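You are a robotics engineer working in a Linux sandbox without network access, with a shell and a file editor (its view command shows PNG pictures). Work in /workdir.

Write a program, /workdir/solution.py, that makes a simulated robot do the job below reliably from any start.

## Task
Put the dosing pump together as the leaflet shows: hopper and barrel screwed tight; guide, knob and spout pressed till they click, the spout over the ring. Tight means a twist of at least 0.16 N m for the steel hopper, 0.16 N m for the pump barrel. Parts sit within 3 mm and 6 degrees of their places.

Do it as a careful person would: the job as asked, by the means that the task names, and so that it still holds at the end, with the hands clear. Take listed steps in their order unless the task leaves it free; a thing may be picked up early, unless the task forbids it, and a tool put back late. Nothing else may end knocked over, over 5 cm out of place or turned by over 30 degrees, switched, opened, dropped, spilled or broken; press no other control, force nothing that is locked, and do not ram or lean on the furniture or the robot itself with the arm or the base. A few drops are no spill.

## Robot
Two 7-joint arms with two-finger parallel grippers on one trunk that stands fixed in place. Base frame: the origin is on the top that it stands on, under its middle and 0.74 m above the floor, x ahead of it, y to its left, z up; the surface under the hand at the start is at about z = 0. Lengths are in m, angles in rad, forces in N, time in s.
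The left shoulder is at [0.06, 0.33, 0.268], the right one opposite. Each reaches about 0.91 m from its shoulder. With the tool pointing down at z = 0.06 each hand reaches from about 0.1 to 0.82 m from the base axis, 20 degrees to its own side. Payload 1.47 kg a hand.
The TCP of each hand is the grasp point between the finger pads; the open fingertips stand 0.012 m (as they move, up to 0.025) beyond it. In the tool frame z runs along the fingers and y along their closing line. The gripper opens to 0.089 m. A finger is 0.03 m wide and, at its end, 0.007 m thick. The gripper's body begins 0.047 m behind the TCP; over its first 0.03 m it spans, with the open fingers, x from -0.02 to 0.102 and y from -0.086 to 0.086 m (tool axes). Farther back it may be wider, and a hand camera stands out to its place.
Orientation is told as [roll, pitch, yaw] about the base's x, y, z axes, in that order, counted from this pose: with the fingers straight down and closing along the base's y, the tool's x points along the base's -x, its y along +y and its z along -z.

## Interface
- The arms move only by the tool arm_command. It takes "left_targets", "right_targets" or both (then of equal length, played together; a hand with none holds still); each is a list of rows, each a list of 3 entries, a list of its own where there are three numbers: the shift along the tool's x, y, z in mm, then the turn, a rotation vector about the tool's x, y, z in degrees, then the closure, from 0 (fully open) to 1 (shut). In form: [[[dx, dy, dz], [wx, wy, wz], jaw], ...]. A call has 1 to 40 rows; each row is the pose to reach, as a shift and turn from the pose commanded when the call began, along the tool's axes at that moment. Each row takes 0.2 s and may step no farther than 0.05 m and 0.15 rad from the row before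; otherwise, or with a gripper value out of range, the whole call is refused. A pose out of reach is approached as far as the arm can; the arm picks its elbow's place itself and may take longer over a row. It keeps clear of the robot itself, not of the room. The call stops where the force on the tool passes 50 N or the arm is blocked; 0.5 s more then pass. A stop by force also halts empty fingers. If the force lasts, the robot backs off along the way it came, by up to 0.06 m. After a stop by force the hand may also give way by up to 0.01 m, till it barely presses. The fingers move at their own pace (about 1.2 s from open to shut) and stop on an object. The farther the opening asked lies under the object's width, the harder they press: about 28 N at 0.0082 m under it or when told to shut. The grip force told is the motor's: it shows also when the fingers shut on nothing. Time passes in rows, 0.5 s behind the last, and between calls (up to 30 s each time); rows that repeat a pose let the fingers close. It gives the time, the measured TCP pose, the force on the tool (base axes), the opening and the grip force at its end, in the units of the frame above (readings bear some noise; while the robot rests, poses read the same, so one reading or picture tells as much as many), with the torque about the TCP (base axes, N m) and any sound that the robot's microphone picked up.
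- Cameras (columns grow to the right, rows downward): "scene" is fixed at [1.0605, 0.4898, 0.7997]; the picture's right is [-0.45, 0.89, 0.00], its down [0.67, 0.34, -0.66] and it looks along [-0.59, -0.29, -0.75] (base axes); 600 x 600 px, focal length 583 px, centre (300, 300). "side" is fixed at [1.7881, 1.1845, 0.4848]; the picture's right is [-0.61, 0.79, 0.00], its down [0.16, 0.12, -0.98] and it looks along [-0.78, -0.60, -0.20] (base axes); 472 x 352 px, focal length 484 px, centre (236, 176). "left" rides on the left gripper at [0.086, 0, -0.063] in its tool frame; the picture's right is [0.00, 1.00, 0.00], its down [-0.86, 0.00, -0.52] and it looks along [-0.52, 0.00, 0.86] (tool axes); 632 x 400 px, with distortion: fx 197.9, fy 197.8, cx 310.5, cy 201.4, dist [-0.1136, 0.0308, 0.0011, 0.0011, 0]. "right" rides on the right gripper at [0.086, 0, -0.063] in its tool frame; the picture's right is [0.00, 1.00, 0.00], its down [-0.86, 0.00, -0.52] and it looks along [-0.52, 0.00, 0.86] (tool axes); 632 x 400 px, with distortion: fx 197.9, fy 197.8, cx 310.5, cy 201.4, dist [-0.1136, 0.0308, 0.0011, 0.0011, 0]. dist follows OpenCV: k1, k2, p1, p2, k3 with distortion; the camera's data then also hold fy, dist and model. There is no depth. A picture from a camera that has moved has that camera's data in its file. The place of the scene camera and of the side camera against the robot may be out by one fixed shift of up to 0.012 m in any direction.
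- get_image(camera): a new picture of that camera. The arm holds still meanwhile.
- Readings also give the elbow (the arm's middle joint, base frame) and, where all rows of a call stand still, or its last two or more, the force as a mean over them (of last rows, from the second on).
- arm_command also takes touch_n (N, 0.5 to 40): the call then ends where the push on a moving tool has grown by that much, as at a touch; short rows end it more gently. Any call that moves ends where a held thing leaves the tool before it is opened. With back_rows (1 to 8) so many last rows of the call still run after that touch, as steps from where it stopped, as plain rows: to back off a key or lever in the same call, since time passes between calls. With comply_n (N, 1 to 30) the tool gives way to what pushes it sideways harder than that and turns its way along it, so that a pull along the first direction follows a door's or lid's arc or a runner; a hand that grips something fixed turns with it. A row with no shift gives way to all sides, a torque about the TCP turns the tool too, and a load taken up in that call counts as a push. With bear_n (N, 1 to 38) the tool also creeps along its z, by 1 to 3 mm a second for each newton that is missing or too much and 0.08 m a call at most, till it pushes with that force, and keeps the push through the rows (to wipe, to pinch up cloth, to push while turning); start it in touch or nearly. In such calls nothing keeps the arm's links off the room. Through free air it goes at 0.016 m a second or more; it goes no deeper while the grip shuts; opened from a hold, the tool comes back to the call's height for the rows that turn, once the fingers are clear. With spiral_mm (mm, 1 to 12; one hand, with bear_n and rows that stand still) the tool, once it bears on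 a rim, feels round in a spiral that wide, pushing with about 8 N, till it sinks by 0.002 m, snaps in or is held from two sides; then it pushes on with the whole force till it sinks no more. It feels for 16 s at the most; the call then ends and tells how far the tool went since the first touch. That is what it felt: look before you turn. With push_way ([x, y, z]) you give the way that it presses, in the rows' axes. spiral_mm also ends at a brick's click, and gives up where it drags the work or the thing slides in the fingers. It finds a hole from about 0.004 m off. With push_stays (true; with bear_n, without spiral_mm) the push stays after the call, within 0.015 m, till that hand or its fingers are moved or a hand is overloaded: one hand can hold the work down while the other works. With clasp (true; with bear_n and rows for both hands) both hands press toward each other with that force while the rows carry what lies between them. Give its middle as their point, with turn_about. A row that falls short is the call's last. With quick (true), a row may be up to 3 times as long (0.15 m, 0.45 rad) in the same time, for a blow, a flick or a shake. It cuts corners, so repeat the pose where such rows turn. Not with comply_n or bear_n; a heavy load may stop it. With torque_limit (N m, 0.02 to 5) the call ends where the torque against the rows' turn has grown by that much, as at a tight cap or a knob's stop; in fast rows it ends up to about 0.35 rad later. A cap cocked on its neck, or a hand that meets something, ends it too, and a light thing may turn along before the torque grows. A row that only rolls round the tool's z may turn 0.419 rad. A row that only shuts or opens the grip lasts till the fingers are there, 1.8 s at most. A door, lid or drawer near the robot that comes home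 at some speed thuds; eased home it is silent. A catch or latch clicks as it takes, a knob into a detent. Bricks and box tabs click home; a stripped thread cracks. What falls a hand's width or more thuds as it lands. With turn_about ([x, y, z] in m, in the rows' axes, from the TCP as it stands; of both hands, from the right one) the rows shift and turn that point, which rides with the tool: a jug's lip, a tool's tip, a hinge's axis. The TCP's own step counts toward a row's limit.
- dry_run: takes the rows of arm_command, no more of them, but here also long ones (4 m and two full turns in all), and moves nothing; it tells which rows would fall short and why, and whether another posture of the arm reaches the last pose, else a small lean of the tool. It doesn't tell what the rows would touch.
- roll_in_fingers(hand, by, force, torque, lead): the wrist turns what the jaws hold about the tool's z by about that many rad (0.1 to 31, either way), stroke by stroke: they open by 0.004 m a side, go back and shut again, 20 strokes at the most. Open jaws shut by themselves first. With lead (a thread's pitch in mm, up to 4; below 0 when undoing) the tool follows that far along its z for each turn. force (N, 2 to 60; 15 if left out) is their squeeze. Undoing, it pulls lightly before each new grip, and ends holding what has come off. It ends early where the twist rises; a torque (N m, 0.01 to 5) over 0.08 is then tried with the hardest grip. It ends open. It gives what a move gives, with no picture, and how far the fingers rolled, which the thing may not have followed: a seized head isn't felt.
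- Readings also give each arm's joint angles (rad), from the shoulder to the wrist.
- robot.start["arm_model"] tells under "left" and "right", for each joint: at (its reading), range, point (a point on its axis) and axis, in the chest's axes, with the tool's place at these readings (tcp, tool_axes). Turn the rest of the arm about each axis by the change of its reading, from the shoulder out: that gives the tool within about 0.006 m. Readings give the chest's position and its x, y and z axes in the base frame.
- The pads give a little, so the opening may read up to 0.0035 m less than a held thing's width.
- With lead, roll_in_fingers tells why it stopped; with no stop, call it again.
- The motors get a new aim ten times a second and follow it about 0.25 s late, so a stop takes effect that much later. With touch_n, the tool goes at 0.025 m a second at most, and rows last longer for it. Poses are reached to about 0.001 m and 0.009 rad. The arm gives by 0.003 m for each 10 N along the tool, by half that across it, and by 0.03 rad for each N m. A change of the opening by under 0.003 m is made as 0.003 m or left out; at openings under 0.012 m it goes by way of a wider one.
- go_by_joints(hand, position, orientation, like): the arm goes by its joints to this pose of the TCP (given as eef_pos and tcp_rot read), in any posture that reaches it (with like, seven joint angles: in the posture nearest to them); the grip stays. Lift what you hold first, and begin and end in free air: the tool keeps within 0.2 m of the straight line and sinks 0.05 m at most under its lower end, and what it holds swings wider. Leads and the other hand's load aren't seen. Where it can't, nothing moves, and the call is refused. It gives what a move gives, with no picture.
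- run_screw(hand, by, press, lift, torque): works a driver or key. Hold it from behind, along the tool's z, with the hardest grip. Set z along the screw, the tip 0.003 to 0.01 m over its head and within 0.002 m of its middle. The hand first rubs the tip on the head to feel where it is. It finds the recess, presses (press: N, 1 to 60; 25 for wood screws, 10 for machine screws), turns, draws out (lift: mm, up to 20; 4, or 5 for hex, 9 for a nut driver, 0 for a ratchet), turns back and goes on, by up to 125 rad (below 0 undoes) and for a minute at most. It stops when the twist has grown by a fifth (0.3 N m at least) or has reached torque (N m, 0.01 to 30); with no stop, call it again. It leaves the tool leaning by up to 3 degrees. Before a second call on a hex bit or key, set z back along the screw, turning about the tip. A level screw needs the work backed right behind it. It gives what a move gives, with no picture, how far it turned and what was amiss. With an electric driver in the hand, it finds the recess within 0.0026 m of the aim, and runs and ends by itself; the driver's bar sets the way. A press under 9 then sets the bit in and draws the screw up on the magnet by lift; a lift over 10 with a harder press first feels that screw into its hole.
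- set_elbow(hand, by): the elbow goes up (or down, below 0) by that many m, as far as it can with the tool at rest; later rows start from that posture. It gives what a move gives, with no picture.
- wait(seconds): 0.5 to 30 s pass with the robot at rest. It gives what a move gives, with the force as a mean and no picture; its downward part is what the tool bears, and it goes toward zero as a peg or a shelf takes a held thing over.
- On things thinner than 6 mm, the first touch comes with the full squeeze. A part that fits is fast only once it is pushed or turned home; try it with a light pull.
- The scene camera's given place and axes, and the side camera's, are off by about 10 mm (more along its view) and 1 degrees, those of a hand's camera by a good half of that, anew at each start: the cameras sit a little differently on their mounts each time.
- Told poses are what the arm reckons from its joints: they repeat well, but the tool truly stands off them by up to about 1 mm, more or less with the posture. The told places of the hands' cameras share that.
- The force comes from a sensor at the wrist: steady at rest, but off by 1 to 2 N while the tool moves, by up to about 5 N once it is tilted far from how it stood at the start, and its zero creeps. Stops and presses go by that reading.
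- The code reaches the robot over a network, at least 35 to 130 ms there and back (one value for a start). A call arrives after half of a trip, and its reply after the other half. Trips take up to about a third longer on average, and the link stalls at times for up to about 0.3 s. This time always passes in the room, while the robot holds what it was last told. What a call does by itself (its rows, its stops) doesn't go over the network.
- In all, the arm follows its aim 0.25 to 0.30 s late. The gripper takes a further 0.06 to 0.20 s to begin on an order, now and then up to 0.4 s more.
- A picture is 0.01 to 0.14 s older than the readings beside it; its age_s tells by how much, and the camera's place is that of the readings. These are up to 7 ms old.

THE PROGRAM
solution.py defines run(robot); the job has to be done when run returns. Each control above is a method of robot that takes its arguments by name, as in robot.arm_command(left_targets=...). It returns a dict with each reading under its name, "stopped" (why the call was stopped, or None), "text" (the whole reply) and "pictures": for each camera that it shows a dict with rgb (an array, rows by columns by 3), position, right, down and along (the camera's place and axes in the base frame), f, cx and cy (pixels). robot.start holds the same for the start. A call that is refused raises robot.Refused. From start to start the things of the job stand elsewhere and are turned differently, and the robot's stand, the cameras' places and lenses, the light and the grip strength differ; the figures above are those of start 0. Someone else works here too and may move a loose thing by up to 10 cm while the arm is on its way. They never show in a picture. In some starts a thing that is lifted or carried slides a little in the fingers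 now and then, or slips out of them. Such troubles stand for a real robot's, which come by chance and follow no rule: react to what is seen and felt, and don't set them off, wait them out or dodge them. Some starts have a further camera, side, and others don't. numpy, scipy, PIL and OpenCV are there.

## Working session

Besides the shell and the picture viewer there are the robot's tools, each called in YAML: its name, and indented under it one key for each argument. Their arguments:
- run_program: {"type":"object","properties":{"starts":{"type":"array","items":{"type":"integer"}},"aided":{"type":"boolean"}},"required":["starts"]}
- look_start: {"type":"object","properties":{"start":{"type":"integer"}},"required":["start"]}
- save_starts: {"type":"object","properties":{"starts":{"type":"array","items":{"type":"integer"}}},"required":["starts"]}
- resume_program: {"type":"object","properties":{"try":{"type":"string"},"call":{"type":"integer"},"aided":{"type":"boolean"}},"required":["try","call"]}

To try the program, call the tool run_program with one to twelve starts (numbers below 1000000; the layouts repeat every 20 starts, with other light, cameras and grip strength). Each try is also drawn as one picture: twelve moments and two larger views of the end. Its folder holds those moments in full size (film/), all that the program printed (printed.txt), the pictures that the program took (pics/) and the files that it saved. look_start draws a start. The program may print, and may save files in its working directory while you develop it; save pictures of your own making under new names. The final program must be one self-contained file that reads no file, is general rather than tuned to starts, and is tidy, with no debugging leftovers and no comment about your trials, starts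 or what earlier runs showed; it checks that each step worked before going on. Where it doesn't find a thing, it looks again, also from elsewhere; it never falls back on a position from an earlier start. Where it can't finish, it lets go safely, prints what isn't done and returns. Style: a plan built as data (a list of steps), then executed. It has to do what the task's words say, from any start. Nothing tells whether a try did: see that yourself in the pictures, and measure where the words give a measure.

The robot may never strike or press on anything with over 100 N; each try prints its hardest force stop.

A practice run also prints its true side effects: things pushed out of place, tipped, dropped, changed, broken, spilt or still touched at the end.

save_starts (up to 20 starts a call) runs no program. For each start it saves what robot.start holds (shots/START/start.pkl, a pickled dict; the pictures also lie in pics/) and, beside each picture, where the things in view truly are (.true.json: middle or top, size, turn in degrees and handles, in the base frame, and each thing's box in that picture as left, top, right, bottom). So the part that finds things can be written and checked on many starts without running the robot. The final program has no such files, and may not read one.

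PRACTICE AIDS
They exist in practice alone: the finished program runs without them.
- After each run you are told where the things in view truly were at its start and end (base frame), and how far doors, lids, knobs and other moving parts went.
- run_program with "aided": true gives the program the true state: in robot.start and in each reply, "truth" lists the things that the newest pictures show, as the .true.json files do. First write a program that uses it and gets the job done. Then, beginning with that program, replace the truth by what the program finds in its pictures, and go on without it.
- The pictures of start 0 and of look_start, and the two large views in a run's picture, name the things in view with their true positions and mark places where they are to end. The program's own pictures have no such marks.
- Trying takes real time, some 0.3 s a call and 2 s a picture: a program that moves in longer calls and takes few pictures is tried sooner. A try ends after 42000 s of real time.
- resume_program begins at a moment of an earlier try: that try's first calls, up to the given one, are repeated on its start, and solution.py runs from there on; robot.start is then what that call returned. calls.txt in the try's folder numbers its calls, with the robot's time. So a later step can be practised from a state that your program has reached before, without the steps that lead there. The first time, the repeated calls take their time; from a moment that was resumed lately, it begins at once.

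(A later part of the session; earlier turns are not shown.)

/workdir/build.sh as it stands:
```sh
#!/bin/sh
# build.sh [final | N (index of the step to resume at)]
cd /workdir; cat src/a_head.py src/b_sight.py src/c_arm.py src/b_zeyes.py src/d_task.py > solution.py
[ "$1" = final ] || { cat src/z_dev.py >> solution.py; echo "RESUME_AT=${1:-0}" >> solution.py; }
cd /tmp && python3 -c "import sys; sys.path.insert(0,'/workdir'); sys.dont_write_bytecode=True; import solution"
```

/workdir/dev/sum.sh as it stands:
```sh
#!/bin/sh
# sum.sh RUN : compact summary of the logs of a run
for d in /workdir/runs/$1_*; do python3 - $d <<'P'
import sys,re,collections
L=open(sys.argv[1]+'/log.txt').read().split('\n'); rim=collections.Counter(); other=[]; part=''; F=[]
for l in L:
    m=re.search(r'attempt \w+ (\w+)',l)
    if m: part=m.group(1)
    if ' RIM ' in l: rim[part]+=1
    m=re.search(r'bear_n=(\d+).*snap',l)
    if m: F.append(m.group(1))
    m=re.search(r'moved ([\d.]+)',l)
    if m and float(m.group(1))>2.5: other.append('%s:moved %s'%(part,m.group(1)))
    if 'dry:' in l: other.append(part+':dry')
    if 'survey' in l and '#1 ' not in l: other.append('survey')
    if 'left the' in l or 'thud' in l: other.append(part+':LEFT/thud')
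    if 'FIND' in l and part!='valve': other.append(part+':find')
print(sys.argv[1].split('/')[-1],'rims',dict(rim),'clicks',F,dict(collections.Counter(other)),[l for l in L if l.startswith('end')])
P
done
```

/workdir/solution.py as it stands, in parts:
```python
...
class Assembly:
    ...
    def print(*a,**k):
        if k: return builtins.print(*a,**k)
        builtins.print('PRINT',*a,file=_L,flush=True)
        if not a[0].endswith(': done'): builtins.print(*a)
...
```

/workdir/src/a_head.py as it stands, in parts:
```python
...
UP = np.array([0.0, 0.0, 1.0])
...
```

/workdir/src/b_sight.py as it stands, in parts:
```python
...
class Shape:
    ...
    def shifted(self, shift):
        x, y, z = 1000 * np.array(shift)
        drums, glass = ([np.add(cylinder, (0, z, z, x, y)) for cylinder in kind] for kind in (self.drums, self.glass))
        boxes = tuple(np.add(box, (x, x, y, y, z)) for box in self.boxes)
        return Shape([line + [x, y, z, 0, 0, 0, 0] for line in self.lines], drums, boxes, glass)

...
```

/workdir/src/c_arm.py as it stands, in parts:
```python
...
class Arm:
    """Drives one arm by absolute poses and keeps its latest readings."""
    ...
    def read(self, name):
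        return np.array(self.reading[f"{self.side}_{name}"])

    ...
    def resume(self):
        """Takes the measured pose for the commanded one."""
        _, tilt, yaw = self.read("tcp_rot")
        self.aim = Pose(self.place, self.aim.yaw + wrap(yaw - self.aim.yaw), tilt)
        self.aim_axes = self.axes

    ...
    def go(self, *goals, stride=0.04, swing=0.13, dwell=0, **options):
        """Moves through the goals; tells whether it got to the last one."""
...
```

```bash
cd /workdir; cat src/b_sight.py
```

```text
# Shapes: the lines along which a picture of a thing shows edges. Their measures are in mm.

def unit(vectors):
    return vectors / np.linalg.norm(vectors, axis=-1, keepdims=True)


def path(corners, radius=0.0, spacing=2.0):
    """Samples along a polyline: point, tangent, radius. With a radius, the two flanks of a rod."""
    corners = np.array(corners, float)
    run = np.append(0, np.cumsum(np.linalg.norm(np.diff(corners, axis=0), axis=1)))
    count = int(np.ceil(run[-1] / spacing))
    at = (np.arange(count) + 0.5) * run[-1] / count
    points = np.stack([np.interp(at, run, column) for column in corners.T], axis=1)
    tangents = unit(np.diff(corners, axis=0))[np.searchsorted(run, at) - 1]
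    return np.vstack([np.c_[points, tangents, np.full(count, flank)] for flank in {-radius, radius}])


def circle(radius, z, x=0.0, y=0.0):
    count = int(np.clip(2 * PI * radius / 1.5, 24, 72))
    angles = np.arange(count) * 2 * PI / count
    cos, sin, zero = np.cos(angles), np.sin(angles), np.zeros(count)
    return np.c_[x + radius * cos, y + radius * sin, zero + z, -sin, cos, zero, zero]


def wall(radius, low, high, x=0.0, y=0.0):
    return path([(x, y, low), (x, y, high)], radius)


def drum(radius, low, high, x=0.0, y=0.0):
    return [circle(radius, low, x, y), wall(radius, low, high, x, y), circle(radius, high, x, y)]


def oblong(left, right, front, back, z, corner=1.0):
    sides = [[(left + corner, y, z), (right - corner, y, z)] for y in (front, back)]
    sides += [[(x, front + corner, z), (x, back - corner, z)] for x in (left, right)]
    return [path(side, spacing=3.0) for side in sides]


@dataclass
class Shape:
    lines: list              # of samples
    drums: list              # the solid, as upright cylinders (radius, low, high, x, y) ...
    boxes: tuple = ()        # ... and boxes (left, right, front, back, high)
    glass: tuple = ()        # cylinders that hide nothing
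    paint: str = ""          # the colour that it shows ...
    painted: tuple = (0, 0)  # ... on a circle (radius, z)

    def __post_init__(self):
        samples = np.vstack(self.lines)
        self.points, self.tangents, self.radii = samples[:, :3] / 1000, samples[:, 3:6], samples[:, 6:] / 1000
        self.spots = circle(*self.painted)[::4, :3] / 1000
        self.drums, self.glass = ([(*cylinder, 0, 0)[:5] for cylinder in kind] for kind in (self.drums, self.glass))

    @property
    def top(self):
        return max(cylinder[2] for cylinder in self.drums + self.glass) / 1000

    def shifted(self, shift):
        x, y, z = 1000 * np.array(shift)
        drums, glass = ([np.add(cylinder, (0, z, z, x, y)) for cylinder in kind] for kind in (self.drums, self.glass))
        boxes = tuple(np.add(box, (x, x, y, y, z)) for box in self.boxes)
        return Shape([line + [x, y, z, 0, 0, 0, 0] for line in self.lines], drums, boxes, glass)

    def beside(self, other):
        """The shape with another one in the way."""
        return replace(self, drums=self.drums + other.drums, boxes=self.boxes + other.boxes, glass=self.glass + other.glass)

    def __add__(self, other):
        return replace(self.beside(other), lines=self.lines + other.lines)

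    def holds(self, points):
        x, y, z = np.moveaxis(1000 * points, -1, 0)
        inside = np.zeros(x.shape, bool)
        for radius, low, high, at_x, at_y in self.drums:
            inside |= (np.hypot(x - at_x, y - at_y) < radius - 0.2) & (z > low) & (z < high - 0.2)
        for left, right, front, back, high in self.boxes:
            inside |= (x > left + 0.2) & (x < right - 0.2) & (y > front + 0.2) & (y < back - 0.2) & (z < high - 0.2)
        return inside

    def solids(self, place):
        """The corners of its cylinders."""
        return [place.world(np.vstack([circle(radius, z, x, y)[:, :3] for z in (low, high)]) / 1000)
                for radius, low, high, x, y in self.drums + self.glass]

    def posts(self, place):
        """The upright cylinders that enclose it: top x, y, z and radius."""
        tops = [(x, y, high, radius) for radius, _, high, x, y in self.drums + self.glass]
        for left, right, front, back, high in self.boxes:
            half = (back - front) / 2
            tops += [(x, front + half, high, half + 4) for x in np.linspace(left + half - 2, right - half + 2, 5)]
        tops = np.array(tops) / 1000
        return np.c_[place.world(tops[:, :3]), tops[:, 3]]

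    def outline(self, eye):
        """The edge points that are seen from a place in the shape's frame, and their tangents."""
        across = eye - self.points
        across -= self.tangents * np.sum(across * self.tangents, axis=1, keepdims=True)
        ratio = np.clip(self.radii / np.linalg.norm(across, axis=1, keepdims=True), -1, 1)
        across = unit(across)
        points = self.points + self.radii * (ratio * across + np.sqrt(1 - ratio ** 2) * np.cross(self.tangents, across))
        probes = points[:, None] + unit(eye - points)[:, None] * PROBES[:, None]
        seen = ~self.holds(probes).any(axis=1)
        return points[seen], self.tangents[seen]


PROBES = np.append(np.geomspace(0.001, 0.025, 12), np.arange(0.032, 0.18, 0.009))
BASE = Shape(
    [*oblong(-99.2, 99.2, -54.2, 54.2, 7, 9), *oblong(-88, 88, -4, 44, 77.8), circle(5, 77.8, 66, 20),
     circle(14, 78.8, -62, 20), circle(14.1, 90, -62, 20), circle(10.2, 89.6, -62, 20),
     circle(16.6, 78.8, 8, 20), circle(16.6, 90, 8, 20), circle(13.3, 89.6, 8, 20)],
    [(14, 78, 89.6, -62, 20), (16.5, 78, 89.6, 8, 20)], boxes=((-88, 88, -4, 44, 77.8), (-99, 99, -54, 54, 7)))
BOSS = Shape([circle(16.6, 78.8), circle(16.6, 90), circle(13.3, 89.6)], [(16.5, 78, 89.6)], paint="pale", painted=(21, 78))
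COLLAR = Shape([*drum(9.2, 15.2, 34.3), wall(3.1, 35, 47)], [(9.2, 15.2, 34.3)], paint="pale", painted=(15, 14.5))
SHAPES = {
    "inlet valve": Shape([circle(9.1, 1.2), circle(9.1, 4), wall(9.1, 1, 8), wall(6.6, 11, 27), circle(6.5, 27.8)],
                         [(9, 1.2, 4), (8.5, 4, 8), (6.5, 8, 27.5)], paint="pale", painted=(3, 26)),
    "steel hopper": Shape([circle(29.6, 98), circle(26.9, 97.8), wall(29.3, 51, 98)],
                          [(29.3, 51, 97.8), (20, 0, 51)], paint="dark", painted=(15, 98)),
    "hopper lid": Shape([circle(30.2, 9.8), wall(9.1, 12, 26), circle(6.9, 28), circle(9.1, 26.5)],
                        [(30, 0, 9.8), (9, 9.8, 26.5)], paint="blue", painted=(22, 10)),
    "pump barrel": Shape([circle(22.3, 18.5), circle(12.5, 18.5), wall(15.9, 20, 75), circle(16, 75), circle(12.5, 75)],
                         [(22, 0, 18.5)], glass=[(16, 18.5, 75)], paint="pale", painted=(19, 18)),
    "pump piston": Shape([circle(12, 12.6), wall(4.8, 13, 103), circle(5, 103.3)],
                         [(12, 0, 12.6), (4.8, 12.6, 103.3)], paint="pale", painted=(10, 12)),
    "rod guide": Shape([*drum(19.5, 0.2, 14.9), circle(5.1, 14.9)], [(19.5, 0, 14.9)], paint="blue", painted=(13, 15)),
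    "piston knob": Shape([*drum(14.7, 11, 20.8), circle(12, 24.2), circle(10.5, 0.4)],
                         [(10, 0, 11), (14.7, 11, 20.8), (12, 20.8, 24.2)], paint="dark", painted=(13, 22.5)),
    "filling spout": Shape([path([(0, -8, 50.7), (0, -44, 50.7), (0, -49.7, 48.5), (0, -52, 43), (0, -52, 21)], 3.1),
                            *drum(9.2, 15.2, 34.3)], [(9.2, 15.2, 34.3)],
                           glass=[(4, 21 if y < -50 else 46, 54, 0, y) for y in range(0, -53, -13)]),
}
# The parts as they stand in their trays, two of them in a holder.
LOOSE_SHAPES = {
    **SHAPES,
    "pump piston": SHAPES["pump piston"] + Shape([circle(17.3, 7.7)], [(17, 0, 7.7)]),
    "filling spout": SHAPES["filling spout"] + Shape(oblong(-22, 22, -18.4, 18.4, 14.5), [], glass=[(28, -20, 14.5)]),
}


# Pictures

def ramp(values, low, high):
    return np.clip((values - low) / (high - low), 0, 1)


class View:
    """A picture of the hand camera, prepared for finding edges and colours in it."""

    def __init__(self, picture):
        self.rgb = picture["rgb"]
        self.place = np.array(picture["position"], float)
        self.axes = np.array([picture["right"], picture["down"], picture["along"]], float).T
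        self.lens = np.array([[picture["f"], 0, picture["cx"]], [0, picture["fy"], picture["cy"]], [0, 0, 1]])
        self.distortion = np.array(picture["dist"], float)
        self.clear = np.pad(np.ones(np.subtract(self.rgb.shape[:2], 8), np.uint8), 4)

        fine = cv2.resize(self.rgb.astype(np.float32) / 255, None, fx=2, fy=2, interpolation=cv2.INTER_CUBIC)
        fine = cv2.GaussianBlur(fine, (0, 0), 1.0)
        slope = cv2.Sobel(fine, -1, 1, 0, scale=0.25) + 1j * cv2.Sobel(fine, -1, 0, 1, scale=0.25)
        light = cv2.GaussianBlur(fine.mean(axis=2), (0, 0), 6) + 0.15
        edges = (slope ** 2).mean(axis=2) / light ** 2  # doubled angles: dark to bright counts like bright to dark
        self.edges = np.dstack([edges.real, edges.imag]).astype(np.float32)
        rough = cv2.resize(self.edges / (np.abs(edges) + 0.05 ** 2)[..., None], None, fx=0.5, fy=0.5, interpolation=cv2.INTER_AREA)
        self.rough = cv2.GaussianBlur(rough, (0, 0), 0.7).view(np.complex64)[..., 0]

        red, green, blue = np.moveaxis(cv2.GaussianBlur(self.rgb.astype(np.float32), (0, 0), 1.0) + 10, -1, 0)
        grey = ramp((np.maximum(green, blue) - red) / np.maximum(red, 70), 0.35, 0.17)
        self.paints = {"blue": ramp(blue / green, 1.15, 1.4), "pale": grey * ramp(green, 50, 80),
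                       "dark": grey * ramp(green, 160, 100)}

    def camera(self, mount):
        """The camera's place and axes, given how it sits off its told place: a shift and a turn."""
        return self.place + self.axes @ mount[:3], self.axes @ turn(*mount[3:])

    def pixels(self, points, mount):
        """Where points show, as column + 1j * row."""
        place, axes = self.camera(mount)
        local = (points - place) @ axes
        flat = (local[..., 0] + 1j * local[..., 1]) / np.maximum(local[..., 2], 1e-4)
        k1, k2, p1, p2, _ = self.distortion
        square = flat.real ** 2 + flat.imag ** 2
        flat = flat * (1 + square * (k1 + k2 * square) + 2 * (p2 * flat.real + p1 * flat.imag)) + (p2 + 1j * p1) * square
        return flat.real * self.lens[0, 0] + self.lens[0, 2] + 1j * (flat.imag * self.lens[1, 1] + self.lens[1, 2])

    def cells(self, pixels):
        rows, columns = self.clear.shape
        return np.clip(pixels.imag + 0.5, 0, rows - 1).astype(int), np.clip(pixels.real + 0.5, 0, columns - 1).astype(int)

    def without(self, solids, mount):
        """The view less what is hidden by convex solids, each given by its corners."""
        view = copy(self)
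        view.clear = self.clear.copy()
        for corners in solids:
            pixels = self.pixels(corners, mount)
            hull = cv2.convexHull(np.clip(np.c_[pixels.real, pixels.imag], -3000, 3000).round().astype(np.int32))
            cv2.fillConvexPoly(view.clear, hull, 0)
            cv2.polylines(view.clear, [hull], True, 0, 3)
        return view

    def outline(self, shape, place, mount):
        """A shape's visible edge points in its own frame, their pixels and the normals there."""
        points, tangents = shape.outline(place.local(self.camera(mount)[0]))
        pixels = self.pixels(place.world(points), mount)
        ahead = self.pixels(place.world(points + 1e-4 * tangents), mount) - pixels
        return points, pixels, 1j * ahead / np.maximum(np.abs(ahead), 1e-9)

    def nearest_edges(self, pixels, normals, reach):
        """How far along each normal the likeliest edge lies, and how clear it is."""
        steps = np.arange(-np.ceil(2 * reach) - 1, np.ceil(2 * reach) + 2) / 2
        at = (2 * (pixels[:, None] + normals[:, None] * steps) + 0.5 + 0.5j).astype(np.complex64)
        edges = cv2.remap(self.edges, at.real.copy(), at.imag.copy(), cv2.INTER_LINEAR).view(np.complex64)[..., 0]
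        strength = np.sqrt(np.maximum((edges * normals[:, None].conj() ** 2).real, 0))
        before, here, after = strength[:, :-2], strength[:, 1:-1], strength[:, 2:]
        peaks = (here > before) & (here >= after)
        best = np.arange(len(pixels)), np.argmax(peaks * here * np.exp(-2 * (steps[1:-1] / reach) ** 2), axis=1)
        between = (after - before)[best] / np.maximum(2 * here - before - after, 1e-6)[best]
        clearness = peaks[best] * here[best] ** 2 / (here[best] ** 2 + 0.04 ** 2)
        return steps[1:-1][best[1]] + np.clip(between, -1, 1) / 4, clearness


def adjust(sightings, spread, reaches=(4, 3, 2.5, 2, 1.5, 1.5, 1.5)):
    """Fits parameters, zero at first and about as large as spread, so that outlines fall on edges.

    sightings(parameters) lists (view, shape, place, mount). Gives the parameters and the share of the
    outlines that lies on edges."""
    spread = np.array(spread)
    x = np.zeros(len(spread))
    for reach in reaches:
        nudged = [sightings(spread * (x + 0.01 * step)) for step in np.eye(len(x))]
        slopes, offsets, clearness = [np.zeros((0, len(x)))], [[]], [[]]
        for index, (view, shape, place, mount) in enumerate(sightings(spread * x)):
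            points, pixels, normals = view.outline(shape, place, mount)
            seen = view.clear[view.cells(pixels)] > 0
            if seen.sum() > 5:
                points, pixels, normals = points[seen], pixels[seen], normals[seen]
                moved = np.array([view.pixels(other[index][2].world(points), other[index][3]) for other in nudged])
                slopes.append(100 * ((moved - pixels) * normals.conj()).real.T)
                for found, values in zip((offsets, clearness), view.nearest_edges(pixels, normals, reach)):
                    found.append(values)
        slopes, offsets, clearness = (np.concatenate(values) for values in (slopes, offsets, clearness))
        step = np.zeros(len(x))
        for _ in range(4):
            weights = clearness / (1 + ((offsets - slopes @ step) / (0.4 * reach)) ** 2)
            information = slopes.T @ (slopes * weights[:, None]) + np.eye(len(x))
            step = np.linalg.solve(information, slopes.T @ (weights * offsets) - x)
        x += step
    share = np.sum(clearness * np.exp(-0.5 * (offsets / 0.7) ** 2)) / (len(offsets) + 10)
    return spread * x, share


def colouring(shape, place, views, mount):
    """How well a shape shows its colour at a place, from 0 to 1."""
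    if not shape.paint:
        return 1.0
    spots = [(view, view.cells(view.pixels(place.world(shape.spots), mount))) for view in views]
    shown = sum(np.sum(view.paints[shape.paint][cells] * view.clear[cells]) for view, cells in spots)
    return ramp((shown + 1) / (sum(view.clear[cells].sum() for view, cells in spots) + 1), 0.0, 0.5)


def likeness(shape, place, shifts, views, mount):
    """For each shift of a place: how much the pictures look like the shape standing there, from 0 to 1."""
    edges, colours, counts = np.zeros((3, len(shifts)))
    for view in views:
        if np.linalg.norm(view.place - place.foot) > SIGHT:
            continue
        points, _, normals = view.outline(shape, place, mount)
        sparse = slice(None, None, max(1, len(points) // 60))
        cells = view.cells(view.pixels(place.world(points[sparse]) + shifts[:, None], mount))
        seen = view.clear[cells].mean(axis=1)
        weight = ramp(seen, 0.4, 0.8) / np.linalg.norm(view.place - place.foot)
        along = np.maximum((view.rough[cells] * normals[sparse].conj() ** 2).real, 0)
        edges += weight * (along * view.clear[cells]).mean(axis=1) / np.maximum(seen, 0.01)
        cells = view.cells(view.pixels(place.world(shape.spots) + shifts[:, None], mount))
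        colours += weight * (view.paints[shape.paint][cells].mean(axis=1) if shape.paint else 1)
        counts += weight
    return edges * colours / (counts + 0.5) ** 2


def search(shape, stances, area, taken, views, mount, count=3):
    """The likeliest places of a shape, in one of its stances, within an area and off the posts of other things."""
    tile = np.stack(np.meshgrid(*[np.arange(-0.0225, 0.023, 0.003)] * 2, [0.0]), axis=-1).reshape(-1, 3)
    places = [stance.moved(x + 0.024, y + 0.024) for stance in stances
              for x in np.arange(area[0], area[2], 0.048) for y in np.arange(area[1], area[3], 0.048)]
    scores = np.concatenate([likeness(shape, place, tile, views, mount) for place in places])
    feet = np.concatenate([place.foot + tile for place in places])
    for *middle, _, radius in taken:
        scores[np.linalg.norm(feet[:, :2] - middle, axis=1) < radius + 0.005] = 0
    found = []
    for _ in range(count):
        found.append(replace(places[scores.argmax() // len(tile)], foot=feet[scores.argmax()]))
        scores[np.linalg.norm(feet - found[-1].foot, axis=1) < 0.012] = 0
    return found


def mount_from_features(views):
    """How the camera sits on the hand, from features of the room that two pictures share."""
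    sift = cv2.SIFT_create(contrastThreshold=0.015)
    rays, looks = [], []
    for view in views:
        mask = cv2.erode(view.clear, np.ones((15, 15), np.uint8))
        points, look = sift.detectAndCompute(cv2.cvtColor(view.rgb, cv2.COLOR_RGB2GRAY), mask)
        pixels = np.array([point.pt for point in points]).reshape(-1, 1, 2) - 0.25
        flat = cv2.undistortPointsIter(pixels, view.lens, view.distortion, None, None, (3, 50, 1e-9))[:, 0]
        rays.append(np.c_[flat, np.ones(len(flat))])
        looks.append(look)
    pairs = [(i, j, rays[i][first.queryIdx], rays[j][first.trainIdx])
             for i in range(len(views)) for j in range(i) if np.linalg.norm(views[i].place - views[j].place) > 0.03
             for first, second in cv2.BFMatcher().knnMatch(looks[i], looks[j], k=2)
             if first.distance < 0.7 * second.distance]
    one, other, one_ray, other_ray = map(np.array, zip(*pairs))

    def misses(mount):
        places, axes = map(np.array, zip(*(view.camera(mount) for view in views)))
        a, b = np.einsum("nij,nj->ni", axes[one], one_ray), np.einsum("nij,nj->ni", axes[other], other_ray)
        between = places[one] - places[other]
        scale = np.hypot(np.linalg.norm(np.cross(a, between), axis=1), np.linalg.norm(np.cross(b, between), axis=1))
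        return views[0].lens[0, 0] * np.sum(np.cross(a, b) * between, axis=1) / scale

    mount = np.zeros(6)
    for limit in (12, 5, 2, 1):
        good = np.abs(misses(mount)) < limit
        mount = least_squares(lambda m: np.append(misses(m)[good], 0.1 * m / MOUNT_SPREAD), mount, loss="cauchy",
                              f_scale=limit / 3, x_scale=MOUNT_SPREAD).x
    return mount


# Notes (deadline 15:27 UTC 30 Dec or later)
Leaflet: valve into end boss (as it stands), hopper screwed over it, lid, barrel on middle boss, piston, guide, knob, spout (over ring). Same in all layouts.
Start 9 can't be simulated. shots/N has starts 0..19. Only the left arm is needed; park right arm first (up z .45, then [.33,-.40,.45]).
Layout: pump tray ~(.235-.30,.22) yaw~180, base (.45-.56,.17-.285) any yaw, hopper tray (.68-.80,.23-.27), leaflet y<0.07 height .265
Arm posture drifts in null space with arm_command (joint 1 end) -> use go_by_joints(like=)
Left q7 = yaw - azimuth + pi (limit 3.054) -> keep yaw-azimuth in (-6.19,-0.09), middle -pi = camera on the outer side. Vertical-tool reach 0.72 from shoulder (.06,.33): lid & hopper need a tilted grasp.
Vertical tool needs r>=~0.22 from shoulder (q4 limit) -> spout (r .14-.19) needs tilt. Gripper = xArm G1: finger pivot y = w/2+.026 (+.012 radius), .049..037 behind TCP; tips .012(open)..025(shut) beyond TCP.
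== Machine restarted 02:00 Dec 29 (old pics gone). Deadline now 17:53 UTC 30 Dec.
Run 025 (experiment): deeper off-axis tube grip jammed the spout in its holder, lifted and spilled the tray (start 18). Run 026: collar grip lifts cleanly; each slide (1 per ~25 s in slide starts) = tilt +3deg, yaw +-4deg. -> carry by collar, let go, press by tube (self-aligns).
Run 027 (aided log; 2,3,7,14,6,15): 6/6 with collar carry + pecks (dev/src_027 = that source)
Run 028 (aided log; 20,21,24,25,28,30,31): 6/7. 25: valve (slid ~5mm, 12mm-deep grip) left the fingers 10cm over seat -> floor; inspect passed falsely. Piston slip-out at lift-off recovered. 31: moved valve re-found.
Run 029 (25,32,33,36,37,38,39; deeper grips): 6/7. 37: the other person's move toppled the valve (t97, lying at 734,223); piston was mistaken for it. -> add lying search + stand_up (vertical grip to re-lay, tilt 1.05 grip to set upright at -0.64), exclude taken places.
```

```bash
cd /workdir; ./build.sh 0 && echo built; ls runs | tail -8
```

```text
built
028_start31
029_start25
029_start32
029_start33
029_start36
029_start37
029_start38
029_start39
```

run_program:
  starts: [37,40,41]
  aided: true

```text
start 37: the program ran to its end; ended at 649 s after 409 calls; force stops 0; side effects: none; picture: runs/030_start37/film.png
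truly, at the start (base frame, m): dosing pump base middle [0.528, 0.245, 0.045], turned 87.0 degrees; inlet valve middle [0.695, 0.303, 0.018], turned -155.0 degrees; pump piston middle [0.325, 0.17, 0.056], turned 180.0 degrees; hopper lid middle [0.774, 0.324, 0.018], turned -155.0 degrees; steel hopper middle [0.814, 0.227, 0.053], turned -155.0 degrees; pump barrel middle [0.245, 0.17, 0.042], turned 180.0 degrees; rod guide middle [0.327, 0.235, 0.012], turned 180.0 degrees; piston knob middle [0.327, 0.302, 0.016], turned 180.0 degrees; filling spout middle [0.25, 0.298, 0.052], turned 180.0 degrees; dosing pump leaflet middle [0.526, -0.082, 0.133], turned 177.0 degrees; washed pump tray middle [0.285, 0.23, 0.02], turned 180.0 degrees
truly, at the end (base frame, m): dosing pump base middle [0.528, 0.245, 0.045], turned 87.0 degrees; inlet valve middle [0.504, 0.184, 0.092], turned -170.0 degrees; pump piston middle [0.509, 0.254, 0.13], turned -61.0 degrees; hopper lid middle [0.504, 0.184, 0.183], turned -172.0 degrees; steel hopper middle [0.504, 0.184, 0.127], turned -156.0 degrees; pump barrel middle [0.508, 0.254, 0.116], turned -42.0 degrees; rod guide middle [0.508, 0.254, 0.152], turned -41.0 degrees; piston knob middle [0.509, 0.254, 0.186], turned -86.0 degrees; filling spout middle [0.25, 0.298, 0.052], turned 180.0 degrees; washed pump tray middle [0.285, 0.23, 0.02], turned 180.0 degrees
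filling spout: the fingers did not get hold of it
filling spout: the fingers did not get hold of it
filling spout: the fingers did not get hold of it
filling spout: the fingers did not get hold of it
filling spout: the fingers did not get hold of it
Not done: filling spout (the fingers did not get hold of it)

start 40: the program ran to its end; ended at 640 s after 360 calls; force stops 0; side effects: none; picture: runs/030_start40/film.png
truly, at the start (base frame, m): dosing pump base middle [0.517, 0.175, 0.045], turned 13.0 degrees; inlet valve middle [0.754, 0.334, 0.018], turned 174.0 degrees; pump piston middle [0.325, 0.17, 0.056], turned 180.0 degrees; hopper lid middle [0.832, 0.311, 0.018], turned 174.0 degrees; steel hopper middle [0.816, 0.207, 0.053], turned 174.0 degrees; pump barrel middle [0.245, 0.17, 0.042], turned 180.0 degrees; rod guide middle [0.327, 0.235, 0.012], turned 180.0 degrees; piston knob middle [0.327, 0.302, 0.016], turned 180.0 degrees; filling spout middle [0.25, 0.298, 0.052], turned 180.0 degrees; dosing pump leaflet middle [0.645, -0.049, 0.133], turned 170.0 degrees; washed pump tray middle [0.285, 0.23, 0.02], turned 180.0 degrees
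truly, at the end (base frame, m): dosing pump base middle [0.517, 0.175, 0.045], turned 13.0 degrees; inlet valve middle [0.452, 0.18, 0.092], turned 149.0 degrees; pump piston middle [0.52, 0.197, 0.13], turned -136.0 degrees; hopper lid middle [0.452, 0.18, 0.183], turned 154.0 degrees; steel hopper middle [0.452, 0.18, 0.127], turned 174.0 degrees; pump barrel middle [0.52, 0.196, 0.116], turned -114.0 degrees; rod guide middle [0.52, 0.196, 0.152], turned 137.0 degrees; piston knob middle [0.52, 0.197, 0.186], turned -161.0 degrees; filling spout middle [0.581, 0.187, 0.091], turned 12.0 degrees; washed hopper tray middle [0.792, 0.265, 0.006], turned 174.0 degrees; dosing pump leaflet middle [0.645, -0.049, 0.133], turned 170.0 degrees; washed pump tray middle [0.285, 0.23, 0.02], turned -180.0 degrees

start 41: the program ran to its end; ended at 661 s after 386 calls; force stops 0; side effects: none; picture: runs/030_start41/film.png
truly, at the start (base frame, m): dosing pump base middle [0.491, 0.206, 0.045], turned -104.0 degrees; inlet valve middle [0.713, 0.304, 0.018], turned 170.0 degrees; pump piston middle [0.325, 0.17, 0.056], turned 180.0 degrees; hopper lid middle [0.789, 0.276, 0.018], turned 170.0 degrees; steel hopper middle [0.766, 0.173, 0.053], turned 170.0 degrees; pump barrel middle [0.245, 0.17, 0.042], turned 180.0 degrees; rod guide middle [0.327, 0.235, 0.012], turned 180.0 degrees; piston knob middle [0.327, 0.302, 0.016], turned 180.0 degrees; filling spout middle [0.25, 0.298, 0.052], turned 180.0 degrees; dosing pump leaflet middle [0.525, -0.097, 0.133], turned 171.0 degrees; washed pump tray middle [0.285, 0.23, 0.02], turned 180.0 degrees
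truly, at the end (base frame, m): dosing pump base middle [0.491, 0.206, 0.045], turned -104.0 degrees; inlet valve middle [0.526, 0.26, 0.092], turned 161.0 degrees; pump piston middle [0.509, 0.193, 0.13], turned 108.0 degrees; hopper lid middle [0.526, 0.26, 0.183], turned 159.0 degrees; steel hopper middle [0.525, 0.261, 0.127], turned -178.0 degrees; pump barrel middle [0.508, 0.193, 0.116], turned 125.0 degrees; rod guide middle [0.508, 0.193, 0.152], turned 129.0 degrees; piston knob middle [0.509, 0.193, 0.186], turned 83.0 degrees; filling spout middle [0.472, 0.143, 0.091], turned -105.0 degrees; dosing pump leaflet middle [0.525, -0.097, 0.133], turned 171.0 degrees; washed pump tray middle [0.285, 0.23, 0.02], turned 180.0 degrees; washed hopper tray middle [0.746, 0.233, 0.006], turned 170.0 degrees
```

```bash
cd /workdir; dev/sum.sh 030; cat runs/030_start37/log.txt | cut -c1-230 | head -70
```

```text
030_start37 rims {'hopper': 1, 'guide': 9} clicks ['31', '38'] {'hopper:find': 1} ['end calls 409 t 648.6 cpu 82']
030_start40 rims {} clicks ['18', '25', '10'] {'piston:find': 1, 'guide:find': 2, 'guide:moved 23.1': 1, 'guide:moved 64.8': 1} ['end calls 360 t 640.1 cpu 86']
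030_start41 rims {'spout': 2} clicks ['25', '31', '31'] {'valve:moved 189.4': 1, 'valve:moved 189.9': 1, 'lid:find': 1, 'lid:moved 54.4': 1} ['end calls 386 t 661.1 cpu 86']
#1 attempt inlet valve
#1 survey 
     FIND [693.4, 303.4, 4.0] y0.0  share 0.62
     FIND [812.1, 227.3, 4.0] y0.0  share 0.63
     FIND [773.1, 324.1, 4.0] y0.0  share 0.68
     FIND [246.3, 170.7, 4.0] y0.0  share 0.56
     FIND [325.4, 170.8, 4.0] y0.0  share 0.65
     FIND [327.7, 235.3, 4.0] y0.0  share 0.78
     FIND [327.8, 301.7, 4.0] y0.0  share 0.68
     FIND [251.7, 274.8, 24.5] y-179.8  share 0.58
     FIND [528.0, 245.1, 0.0] y86.7  share 0.51
  mount [-4.2, 1.9, 12.2, -7.6, 6.2, -5.3]
     FIND [694.4, 303.9, 4.0] y0.0  share 0.67
     FIND [813.1, 227.2, 4.0] y0.0  share 0.72
     FIND [773.6, 324.6, 4.0] y-0.0  share 0.67
     FIND [244.7, 170.1, 4.0] y-0.0  share 0.59
     FIND [324.8, 170.3, 4.0] y-0.0  share 0.70
     FIND [326.8, 235.3, 4.0] y0.0  share 0.85
     FIND [326.9, 302.2, 4.0] y0.0  share 0.75
     FIND [250.1, 275.1, 24.5] y179.2  share 0.67
     FIND [527.8, 245.1, 0.0] y86.6  share 0.61
  mount [-4.2, 1.9, 12.2, -7.6, 6.2, -5.3]
     follow 9 [694.4, 303.9, 4.0] y0.0 share 0.67
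     follow 9 [813.1, 227.2, 4.0] y0.0 share 0.72
     follow 9 [773.6, 324.6, 4.0] y-0.0 share 0.67
     follow 9 [244.7, 170.1, 4.0] y-0.0 share 0.59
     follow 9 [324.8, 170.3, 4.0] y-0.0 share 0.70
     follow 9 [326.8, 235.3, 4.0] y0.0 share 0.85
     follow 9 [326.9, 302.2, 4.0] y0.0 share 0.75
     follow 9 [250.1, 275.1, 24.5] y179.1 share 0.67
     follow 9 [527.8, 245.1, 0.0] y86.6 share 0.61
    grip tilt 0.0 None swivel 0.00
     follow 1 [694.6, 303.9, 4.0] y0.0 share 0.62
    spot inlet valve pic 10 moved 0.2 TRUE [695.0, 303.0] y-155.0 t0 z[4.0, 32.0]
     follow 1 [695.3, 303.4, 4.0] y0.0 share 0.53
     follow 2 [694.6, 303.6, 4.0] y0.0 share 0.58
    spot inlet valve pic 11 moved 0.3 TRUE [695.0, 303.0] y-155.0 t0 z[4.0, 32.0]
#24 take 
   #28 t72 touch_=6 p [695.0, 303.8, 40.1] rot [0.0, 0.0, 3.1] F [-0.3, -0.3, -0.1] Tz -0.01 w34.8   
    weight 0.30 TRUE [694.0, 304.0] y-155.0 t0 z[34.0, 62.0]
#30 carry 
     follow 1 [527.6, 245.5, 0.0] y86.5 share 0.50
    spot pump base pic 12 moved 0.5 TRUE [528.0, 245.0] y87.0 t0 z[0.0, 90.0]
     follow 1 [527.4, 245.0, 0.0] y86.7 share 0.65
     follow 2 [527.4, 245.1, 0.0] y86.6 share 0.56
    spot pump base pic 13 moved 0.5 TRUE [528.0, 245.0] y87.0 t0 z[0.0, 90.0]
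#36 lower 
   #38 t89 touch_=3 p [503.3, 184.2, 120.6] rot [-0.0, 0.0, 2.82] F [-0.5, -0.1, -0.2] Tz -0.01 w12.8 foot [503.0, 184.4, 84.6]  
   #39 t90 touch_=3 p [504.0, 184.1, 115.4] rot [-0.0, 0.0, 2.82] F [-0.4, 0.1, 0.3] Tz -0.02 w12.8 foot [503.7, 184.3, 79.4] w 5 (left hand): the force on the too 
    DOWN inlet valve [503.7, 184.3, 79.4] seat [503.8, 184.4, 78.0] TRUE [504.0, 184.0] y-171.0 t0 z[79.0, 107.0]
#41 inspect 
     follow 1 [527.6, 245.1, 0.0] y86.6 share 0.66
    spot pump base pic 14 moved 0.2 TRUE [528.0, 245.0] y87.0 t0 z[0.0, 90.0]
     rise -1.7 share 0.41 TRUE [505.0, 184.0] y-170.0 t0 z[78.0, 106.0]
PRINT inlet valve: done
#42 attempt steel hopper
    grip tilt 0.4 None swivel 0.00
     follow 1 [813.2, 227.1, 4.0] y0.0 share 0.84
    spot steel hopper pic 15 moved 0.1 TRUE [814.0, 227.0] y-155.0 t0 z[4.0, 102.0]
     follow 1 [813.1, 226.6, 4.0] y0.0 share 0.72
     follow 2 [813.1, 226.9, 4.0] y0.0 share 0.74
    spot steel hopper pic 16 moved 0.3 TRUE [814.0, 227.0] y-155.0 t0 z[4.0, 102.0]
#47 take 
   #53 t106 touch_=6 p [817.0, 226.9, 95.2] rot [0.01, 0.4, 3.01] F [0.4, 0.0, -0.9] Tz -0.02 w88.8   
    weight 2.30 TRUE [814.0, 227.0] y-155.0 t0 z[35.0, 133.0]
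#55 carry 
     rise 0.2 share 0.57 TRUE [444.0, 204.0] y-165.0 t0 z[225.0, 323.0]
     follow 1 [528.5, 245.6, 0.0] y86.8 share 0.39
     FIND [480.0, 197.4, 0.0] y-93.9  share 0.17
    spot pump base pic 17 moved 1.3 TRUE [528.0, 245.0] y87.0 t0 z[0.0, 90.0]
```

```bash
cd /workdir; grep -n "attempt filling" runs/030_start37/log.txt | head -1; awk '/attempt filling/{f=1} f' runs/030_start37/log.txt | cut -c1-250
```

```text
302:#355 attempt filling spout
#355 attempt filling spout
    grip tilt 0.54 1.4207963267948966 swivel 1.74
     follow 1 [249.9, 275.7, 24.5] y179.6 share 0.46
    spot filling spout pic 53 moved 1.2 TRUE [250.0, 298.0] y180.0 t1 z[24.0, 80.0]
     follow 1 [249.8, 275.0, 24.5] y180.0 share 0.55
     follow 2 [249.8, 275.3, 24.5] y179.8 share 0.52
    spot filling spout pic 54 moved 0.7 TRUE [250.0, 298.0] y180.0 t1 z[24.0, 80.0]
#360 take 
   #364 t606 touch_=6 p [248.1, 263.8, 99.9] rot [-0.0, 0.54, -1.72] F [-1.5, -0.3, 0.2] Tz -0.10 w39.6   ["left hand out of reach, approached as far as the arm can: row 1 (row 1: the arm would meet the robot's body; s"]
PRINT filling spout: the fingers did not get hold of it
#365 recover 
#366 attempt filling spout
    grip tilt 0.54 1.4207963267948966 swivel 1.75
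     follow 1 [250.1, 275.2, 24.5] y179.8 share 0.49
    spot filling spout pic 55 moved 0.3 TRUE [250.0, 298.0] y180.0 t1 z[24.0, 80.0]
     follow 1 [249.9, 275.3, 24.5] y179.4 share 0.58
     follow 2 [250.0, 275.2, 24.5] y179.5 share 0.55
    spot filling spout pic 56 moved 0.4 TRUE [250.0, 298.0] y180.0 t1 z[24.0, 80.0]
#371 take 
   #374 t616 touch_=6 p [248.3, 263.9, 100.7] rot [0.0, 0.55, -1.73] F [-1.3, -0.1, -0.1] Tz -0.07 w39.6   ["left hand out of reach, approached as far as the arm can: row 1 (row 1: the arm would meet the robot's body; s"]
PRINT filling spout: the fingers did not get hold of it
#375 recover 
#376 attempt filling spout
    grip tilt 0.54 1.4207963267948966 swivel 1.75
     follow 1 [249.9, 275.3, 24.5] y179.6 share 0.49
    spot filling spout pic 57 moved 0.2 TRUE [250.0, 298.0] y180.0 t1 z[24.0, 80.0]
     follow 1 [249.7, 275.2, 24.5] y179.6 share 0.55
     follow 2 [249.8, 275.3, 24.5] y179.6 share 0.54
    spot filling spout pic 58 moved 0.2 TRUE [250.0, 298.0] y180.0 t1 z[24.0, 80.0]
#381 take 
   #384 t625 touch_=6 p [248.2, 263.8, 99.8] rot [0.0, 0.54, -1.73] F [-1.4, -0.2, 0.2] Tz -0.09 w39.6   ["left hand out of reach, approached as far as the arm can: row 1 (row 1: the arm would meet the robot's body; s"]
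PRINT filling spout: the fingers did not get hold of it
#385 recover 
#386 attempt filling spout
    grip tilt 0.54 1.4207963267948966 swivel 1.75
     follow 1 [249.9, 275.2, 24.5] y-179.6 share 0.49
    spot filling spout pic 59 moved 1.1 TRUE [250.0, 298.0] y180.0 t1 z[24.0, 80.0]
     follow 1 [249.9, 275.1, 24.5] y179.7 share 0.55
     follow 2 [249.9, 275.2, 24.5] y179.8 share 0.53
    spot filling spout pic 60 moved 0.8 TRUE [250.0, 298.0] y180.0 t1 z[24.0, 80.0]
#391 take 
   #396 t636 touch_=6 p [248.6, 264.0, 100.4] rot [0.0, 0.53, -1.73] F [-1.0, 0.1, 0.0] Tz -0.07 w39.6   ["left hand out of reach, approached as far as the arm can: row 1 (row 1: the arm would meet the robot's body; s"]
PRINT filling spout: the fingers did not get hold of it
#397 recover 
#398 attempt filling spout
    grip tilt 0.54 1.4207963267948966 swivel 1.75
     follow 1 [249.8, 275.2, 24.5] y179.9 share 0.53
    spot filling spout pic 61 moved 0.3 TRUE [250.0, 298.0] y180.0 t1 z[24.0, 80.0]
     follow 1 [249.6, 275.0, 24.5] y179.5 share 0.55
     follow 2 [249.7, 275.1, 24.5] y179.7 share 0.56
    spot filling spout pic 62 moved 0.3 TRUE [250.0, 298.0] y180.0 t1 z[24.0, 80.0]
#403 take 
   #406 t645 touch_=6 p [248.4, 263.8, 99.9] rot [-0.0, 0.54, -1.73] F [-1.3, -0.1, 0.3] Tz -0.08 w39.6   ["left hand out of reach, approached as far as the arm can: row 1 (row 1: the arm would meet the robot's body; s"]
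PRINT filling spout: the fingers did not get hold of it
#407 recover 
PRINT Not done: filling spout (the fingers did not get hold of it)
#408 withdraw 
end calls 409 t 648.6 cpu 82
```

```bash
cd /workdir; ls runs/030_start37; sed -n '350,368p' runs/030_start37/calls.txt | cut -c1-400; grep -n "meet the robot" runs/0{27,28,29,30}_*/log.txt | cut -c1-220 | head -20
```

```text
calls.txt
film
film.png
log.txt
pics
printed.txt
solution.py
350 592.0 s arm_command
351 593.1 s arm_command
352 594.3 s arm_command
353 595.4 s arm_command
354 596.8 s arm_command
355 596.8 s get_image
356 597.4 s dry_run
357 600.9 s arm_command
358 601.0 s get_image
359 602.3 s arm_command
360 602.4 s get_image
361 603.8 s arm_command
362 604.8 s arm_command
363 605.7 s arm_command
364 606.5 s arm_command
365 607.3 s arm_command
366 608.4 s arm_command
367 608.5 s dry_run
368 611.6 s arm_command
runs/030_start37/log.txt:310:   #364 t606 touch_=6 p [248.1, 263.8, 99.9] rot [-0.0, 0.54, -1.72] F [-1.5, -0.3, 0.2] Tz -0.10 w39.6   ["left hand out of reach, approached as far as the arm can: row 1 (row 1: the arm wou
runs/030_start37/log.txt:321:   #374 t616 touch_=6 p [248.3, 263.9, 100.7] rot [0.0, 0.55, -1.73] F [-1.3, -0.1, -0.1] Tz -0.07 w39.6   ["left hand out of reach, approached as far as the arm can: row 1 (row 1: the arm wo
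runs/030_start37/log.txt:332:   #384 t625 touch_=6 p [248.2, 263.8, 99.8] rot [0.0, 0.54, -1.73] F [-1.4, -0.2, 0.2] Tz -0.09 w39.6   ["left hand out of reach, approached as far as the arm can: row 1 (row 1: the arm woul
runs/030_start37/log.txt:343:   #396 t636 touch_=6 p [248.6, 264.0, 100.4] rot [0.0, 0.53, -1.73] F [-1.0, 0.1, 0.0] Tz -0.07 w39.6   ["left hand out of reach, approached as far as the arm can: row 1 (row 1: the arm woul
runs/030_start37/log.txt:354:   #406 t645 touch_=6 p [248.4, 263.8, 99.9] rot [-0.0, 0.54, -1.73] F [-1.3, -0.1, 0.3] Tz -0.08 w39.6   ["left hand out of reach, approached as far as the arm can: row 1 (row 1: the arm wou
```

View /workdir/runs/030_start37/film.png

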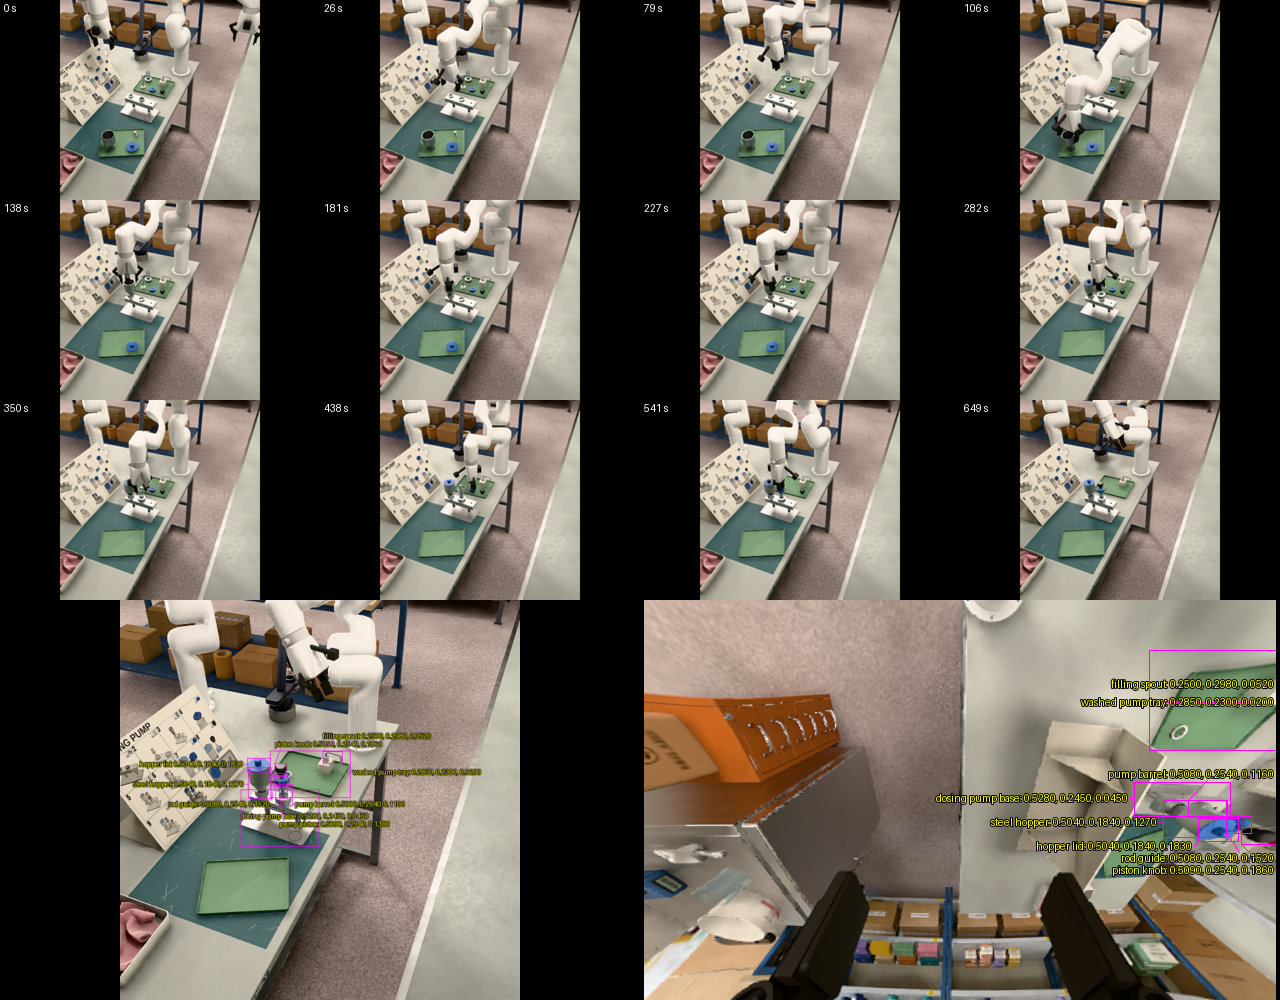

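```bash
cd /workdir
cp solution.py /tmp/sol_dev.py; cat src/a_head.py src/b_sight.py src/c_arm.py src/b_zeyes.py src/d_task.py > solution.py; cat >> solution.py <<'E'

def run(robot):
    arm=Arm(robot,'left',robot.start)
    print(np.round(arm.read('joint angles'),2), arm.read('elbow'), arm.place, arm.read('tcp_rot'))
    rows=arm.rows([arm.aim.shifted(-d*UP) for d in (0.005,0.01,0.02,0.03)])
    print(robot.dry_run(left_targets=rows)['text'][:900])
    arm.go(arm.aim.shifted(-0.03*UP),touch_n=6)
    print([l for l in arm.reading['text'].split('\n') if 'reach' in l])
    print(np.round(arm.read('joint angles'),2), arm.read('elbow'), arm.place)
    for by in (0.05,-0.1):
        r=robot.set_elbow(hand='left',by=by); arm.reading=r
        print(by,np.round(arm.read('joint angles'),2), arm.read('elbow'), arm.place,[l[:150] for l in r['text'].split('\n') if not l.startswith(('left_','right_','chest','clock'))])
        arm.resume()
        print(robot.dry_run(left_targets=arm.rows([arm.aim.shifted(-d*UP) for d in (0.005,0.01,0.02,0.03)]))['text'][:400])
E
```

```text
(no output)
```

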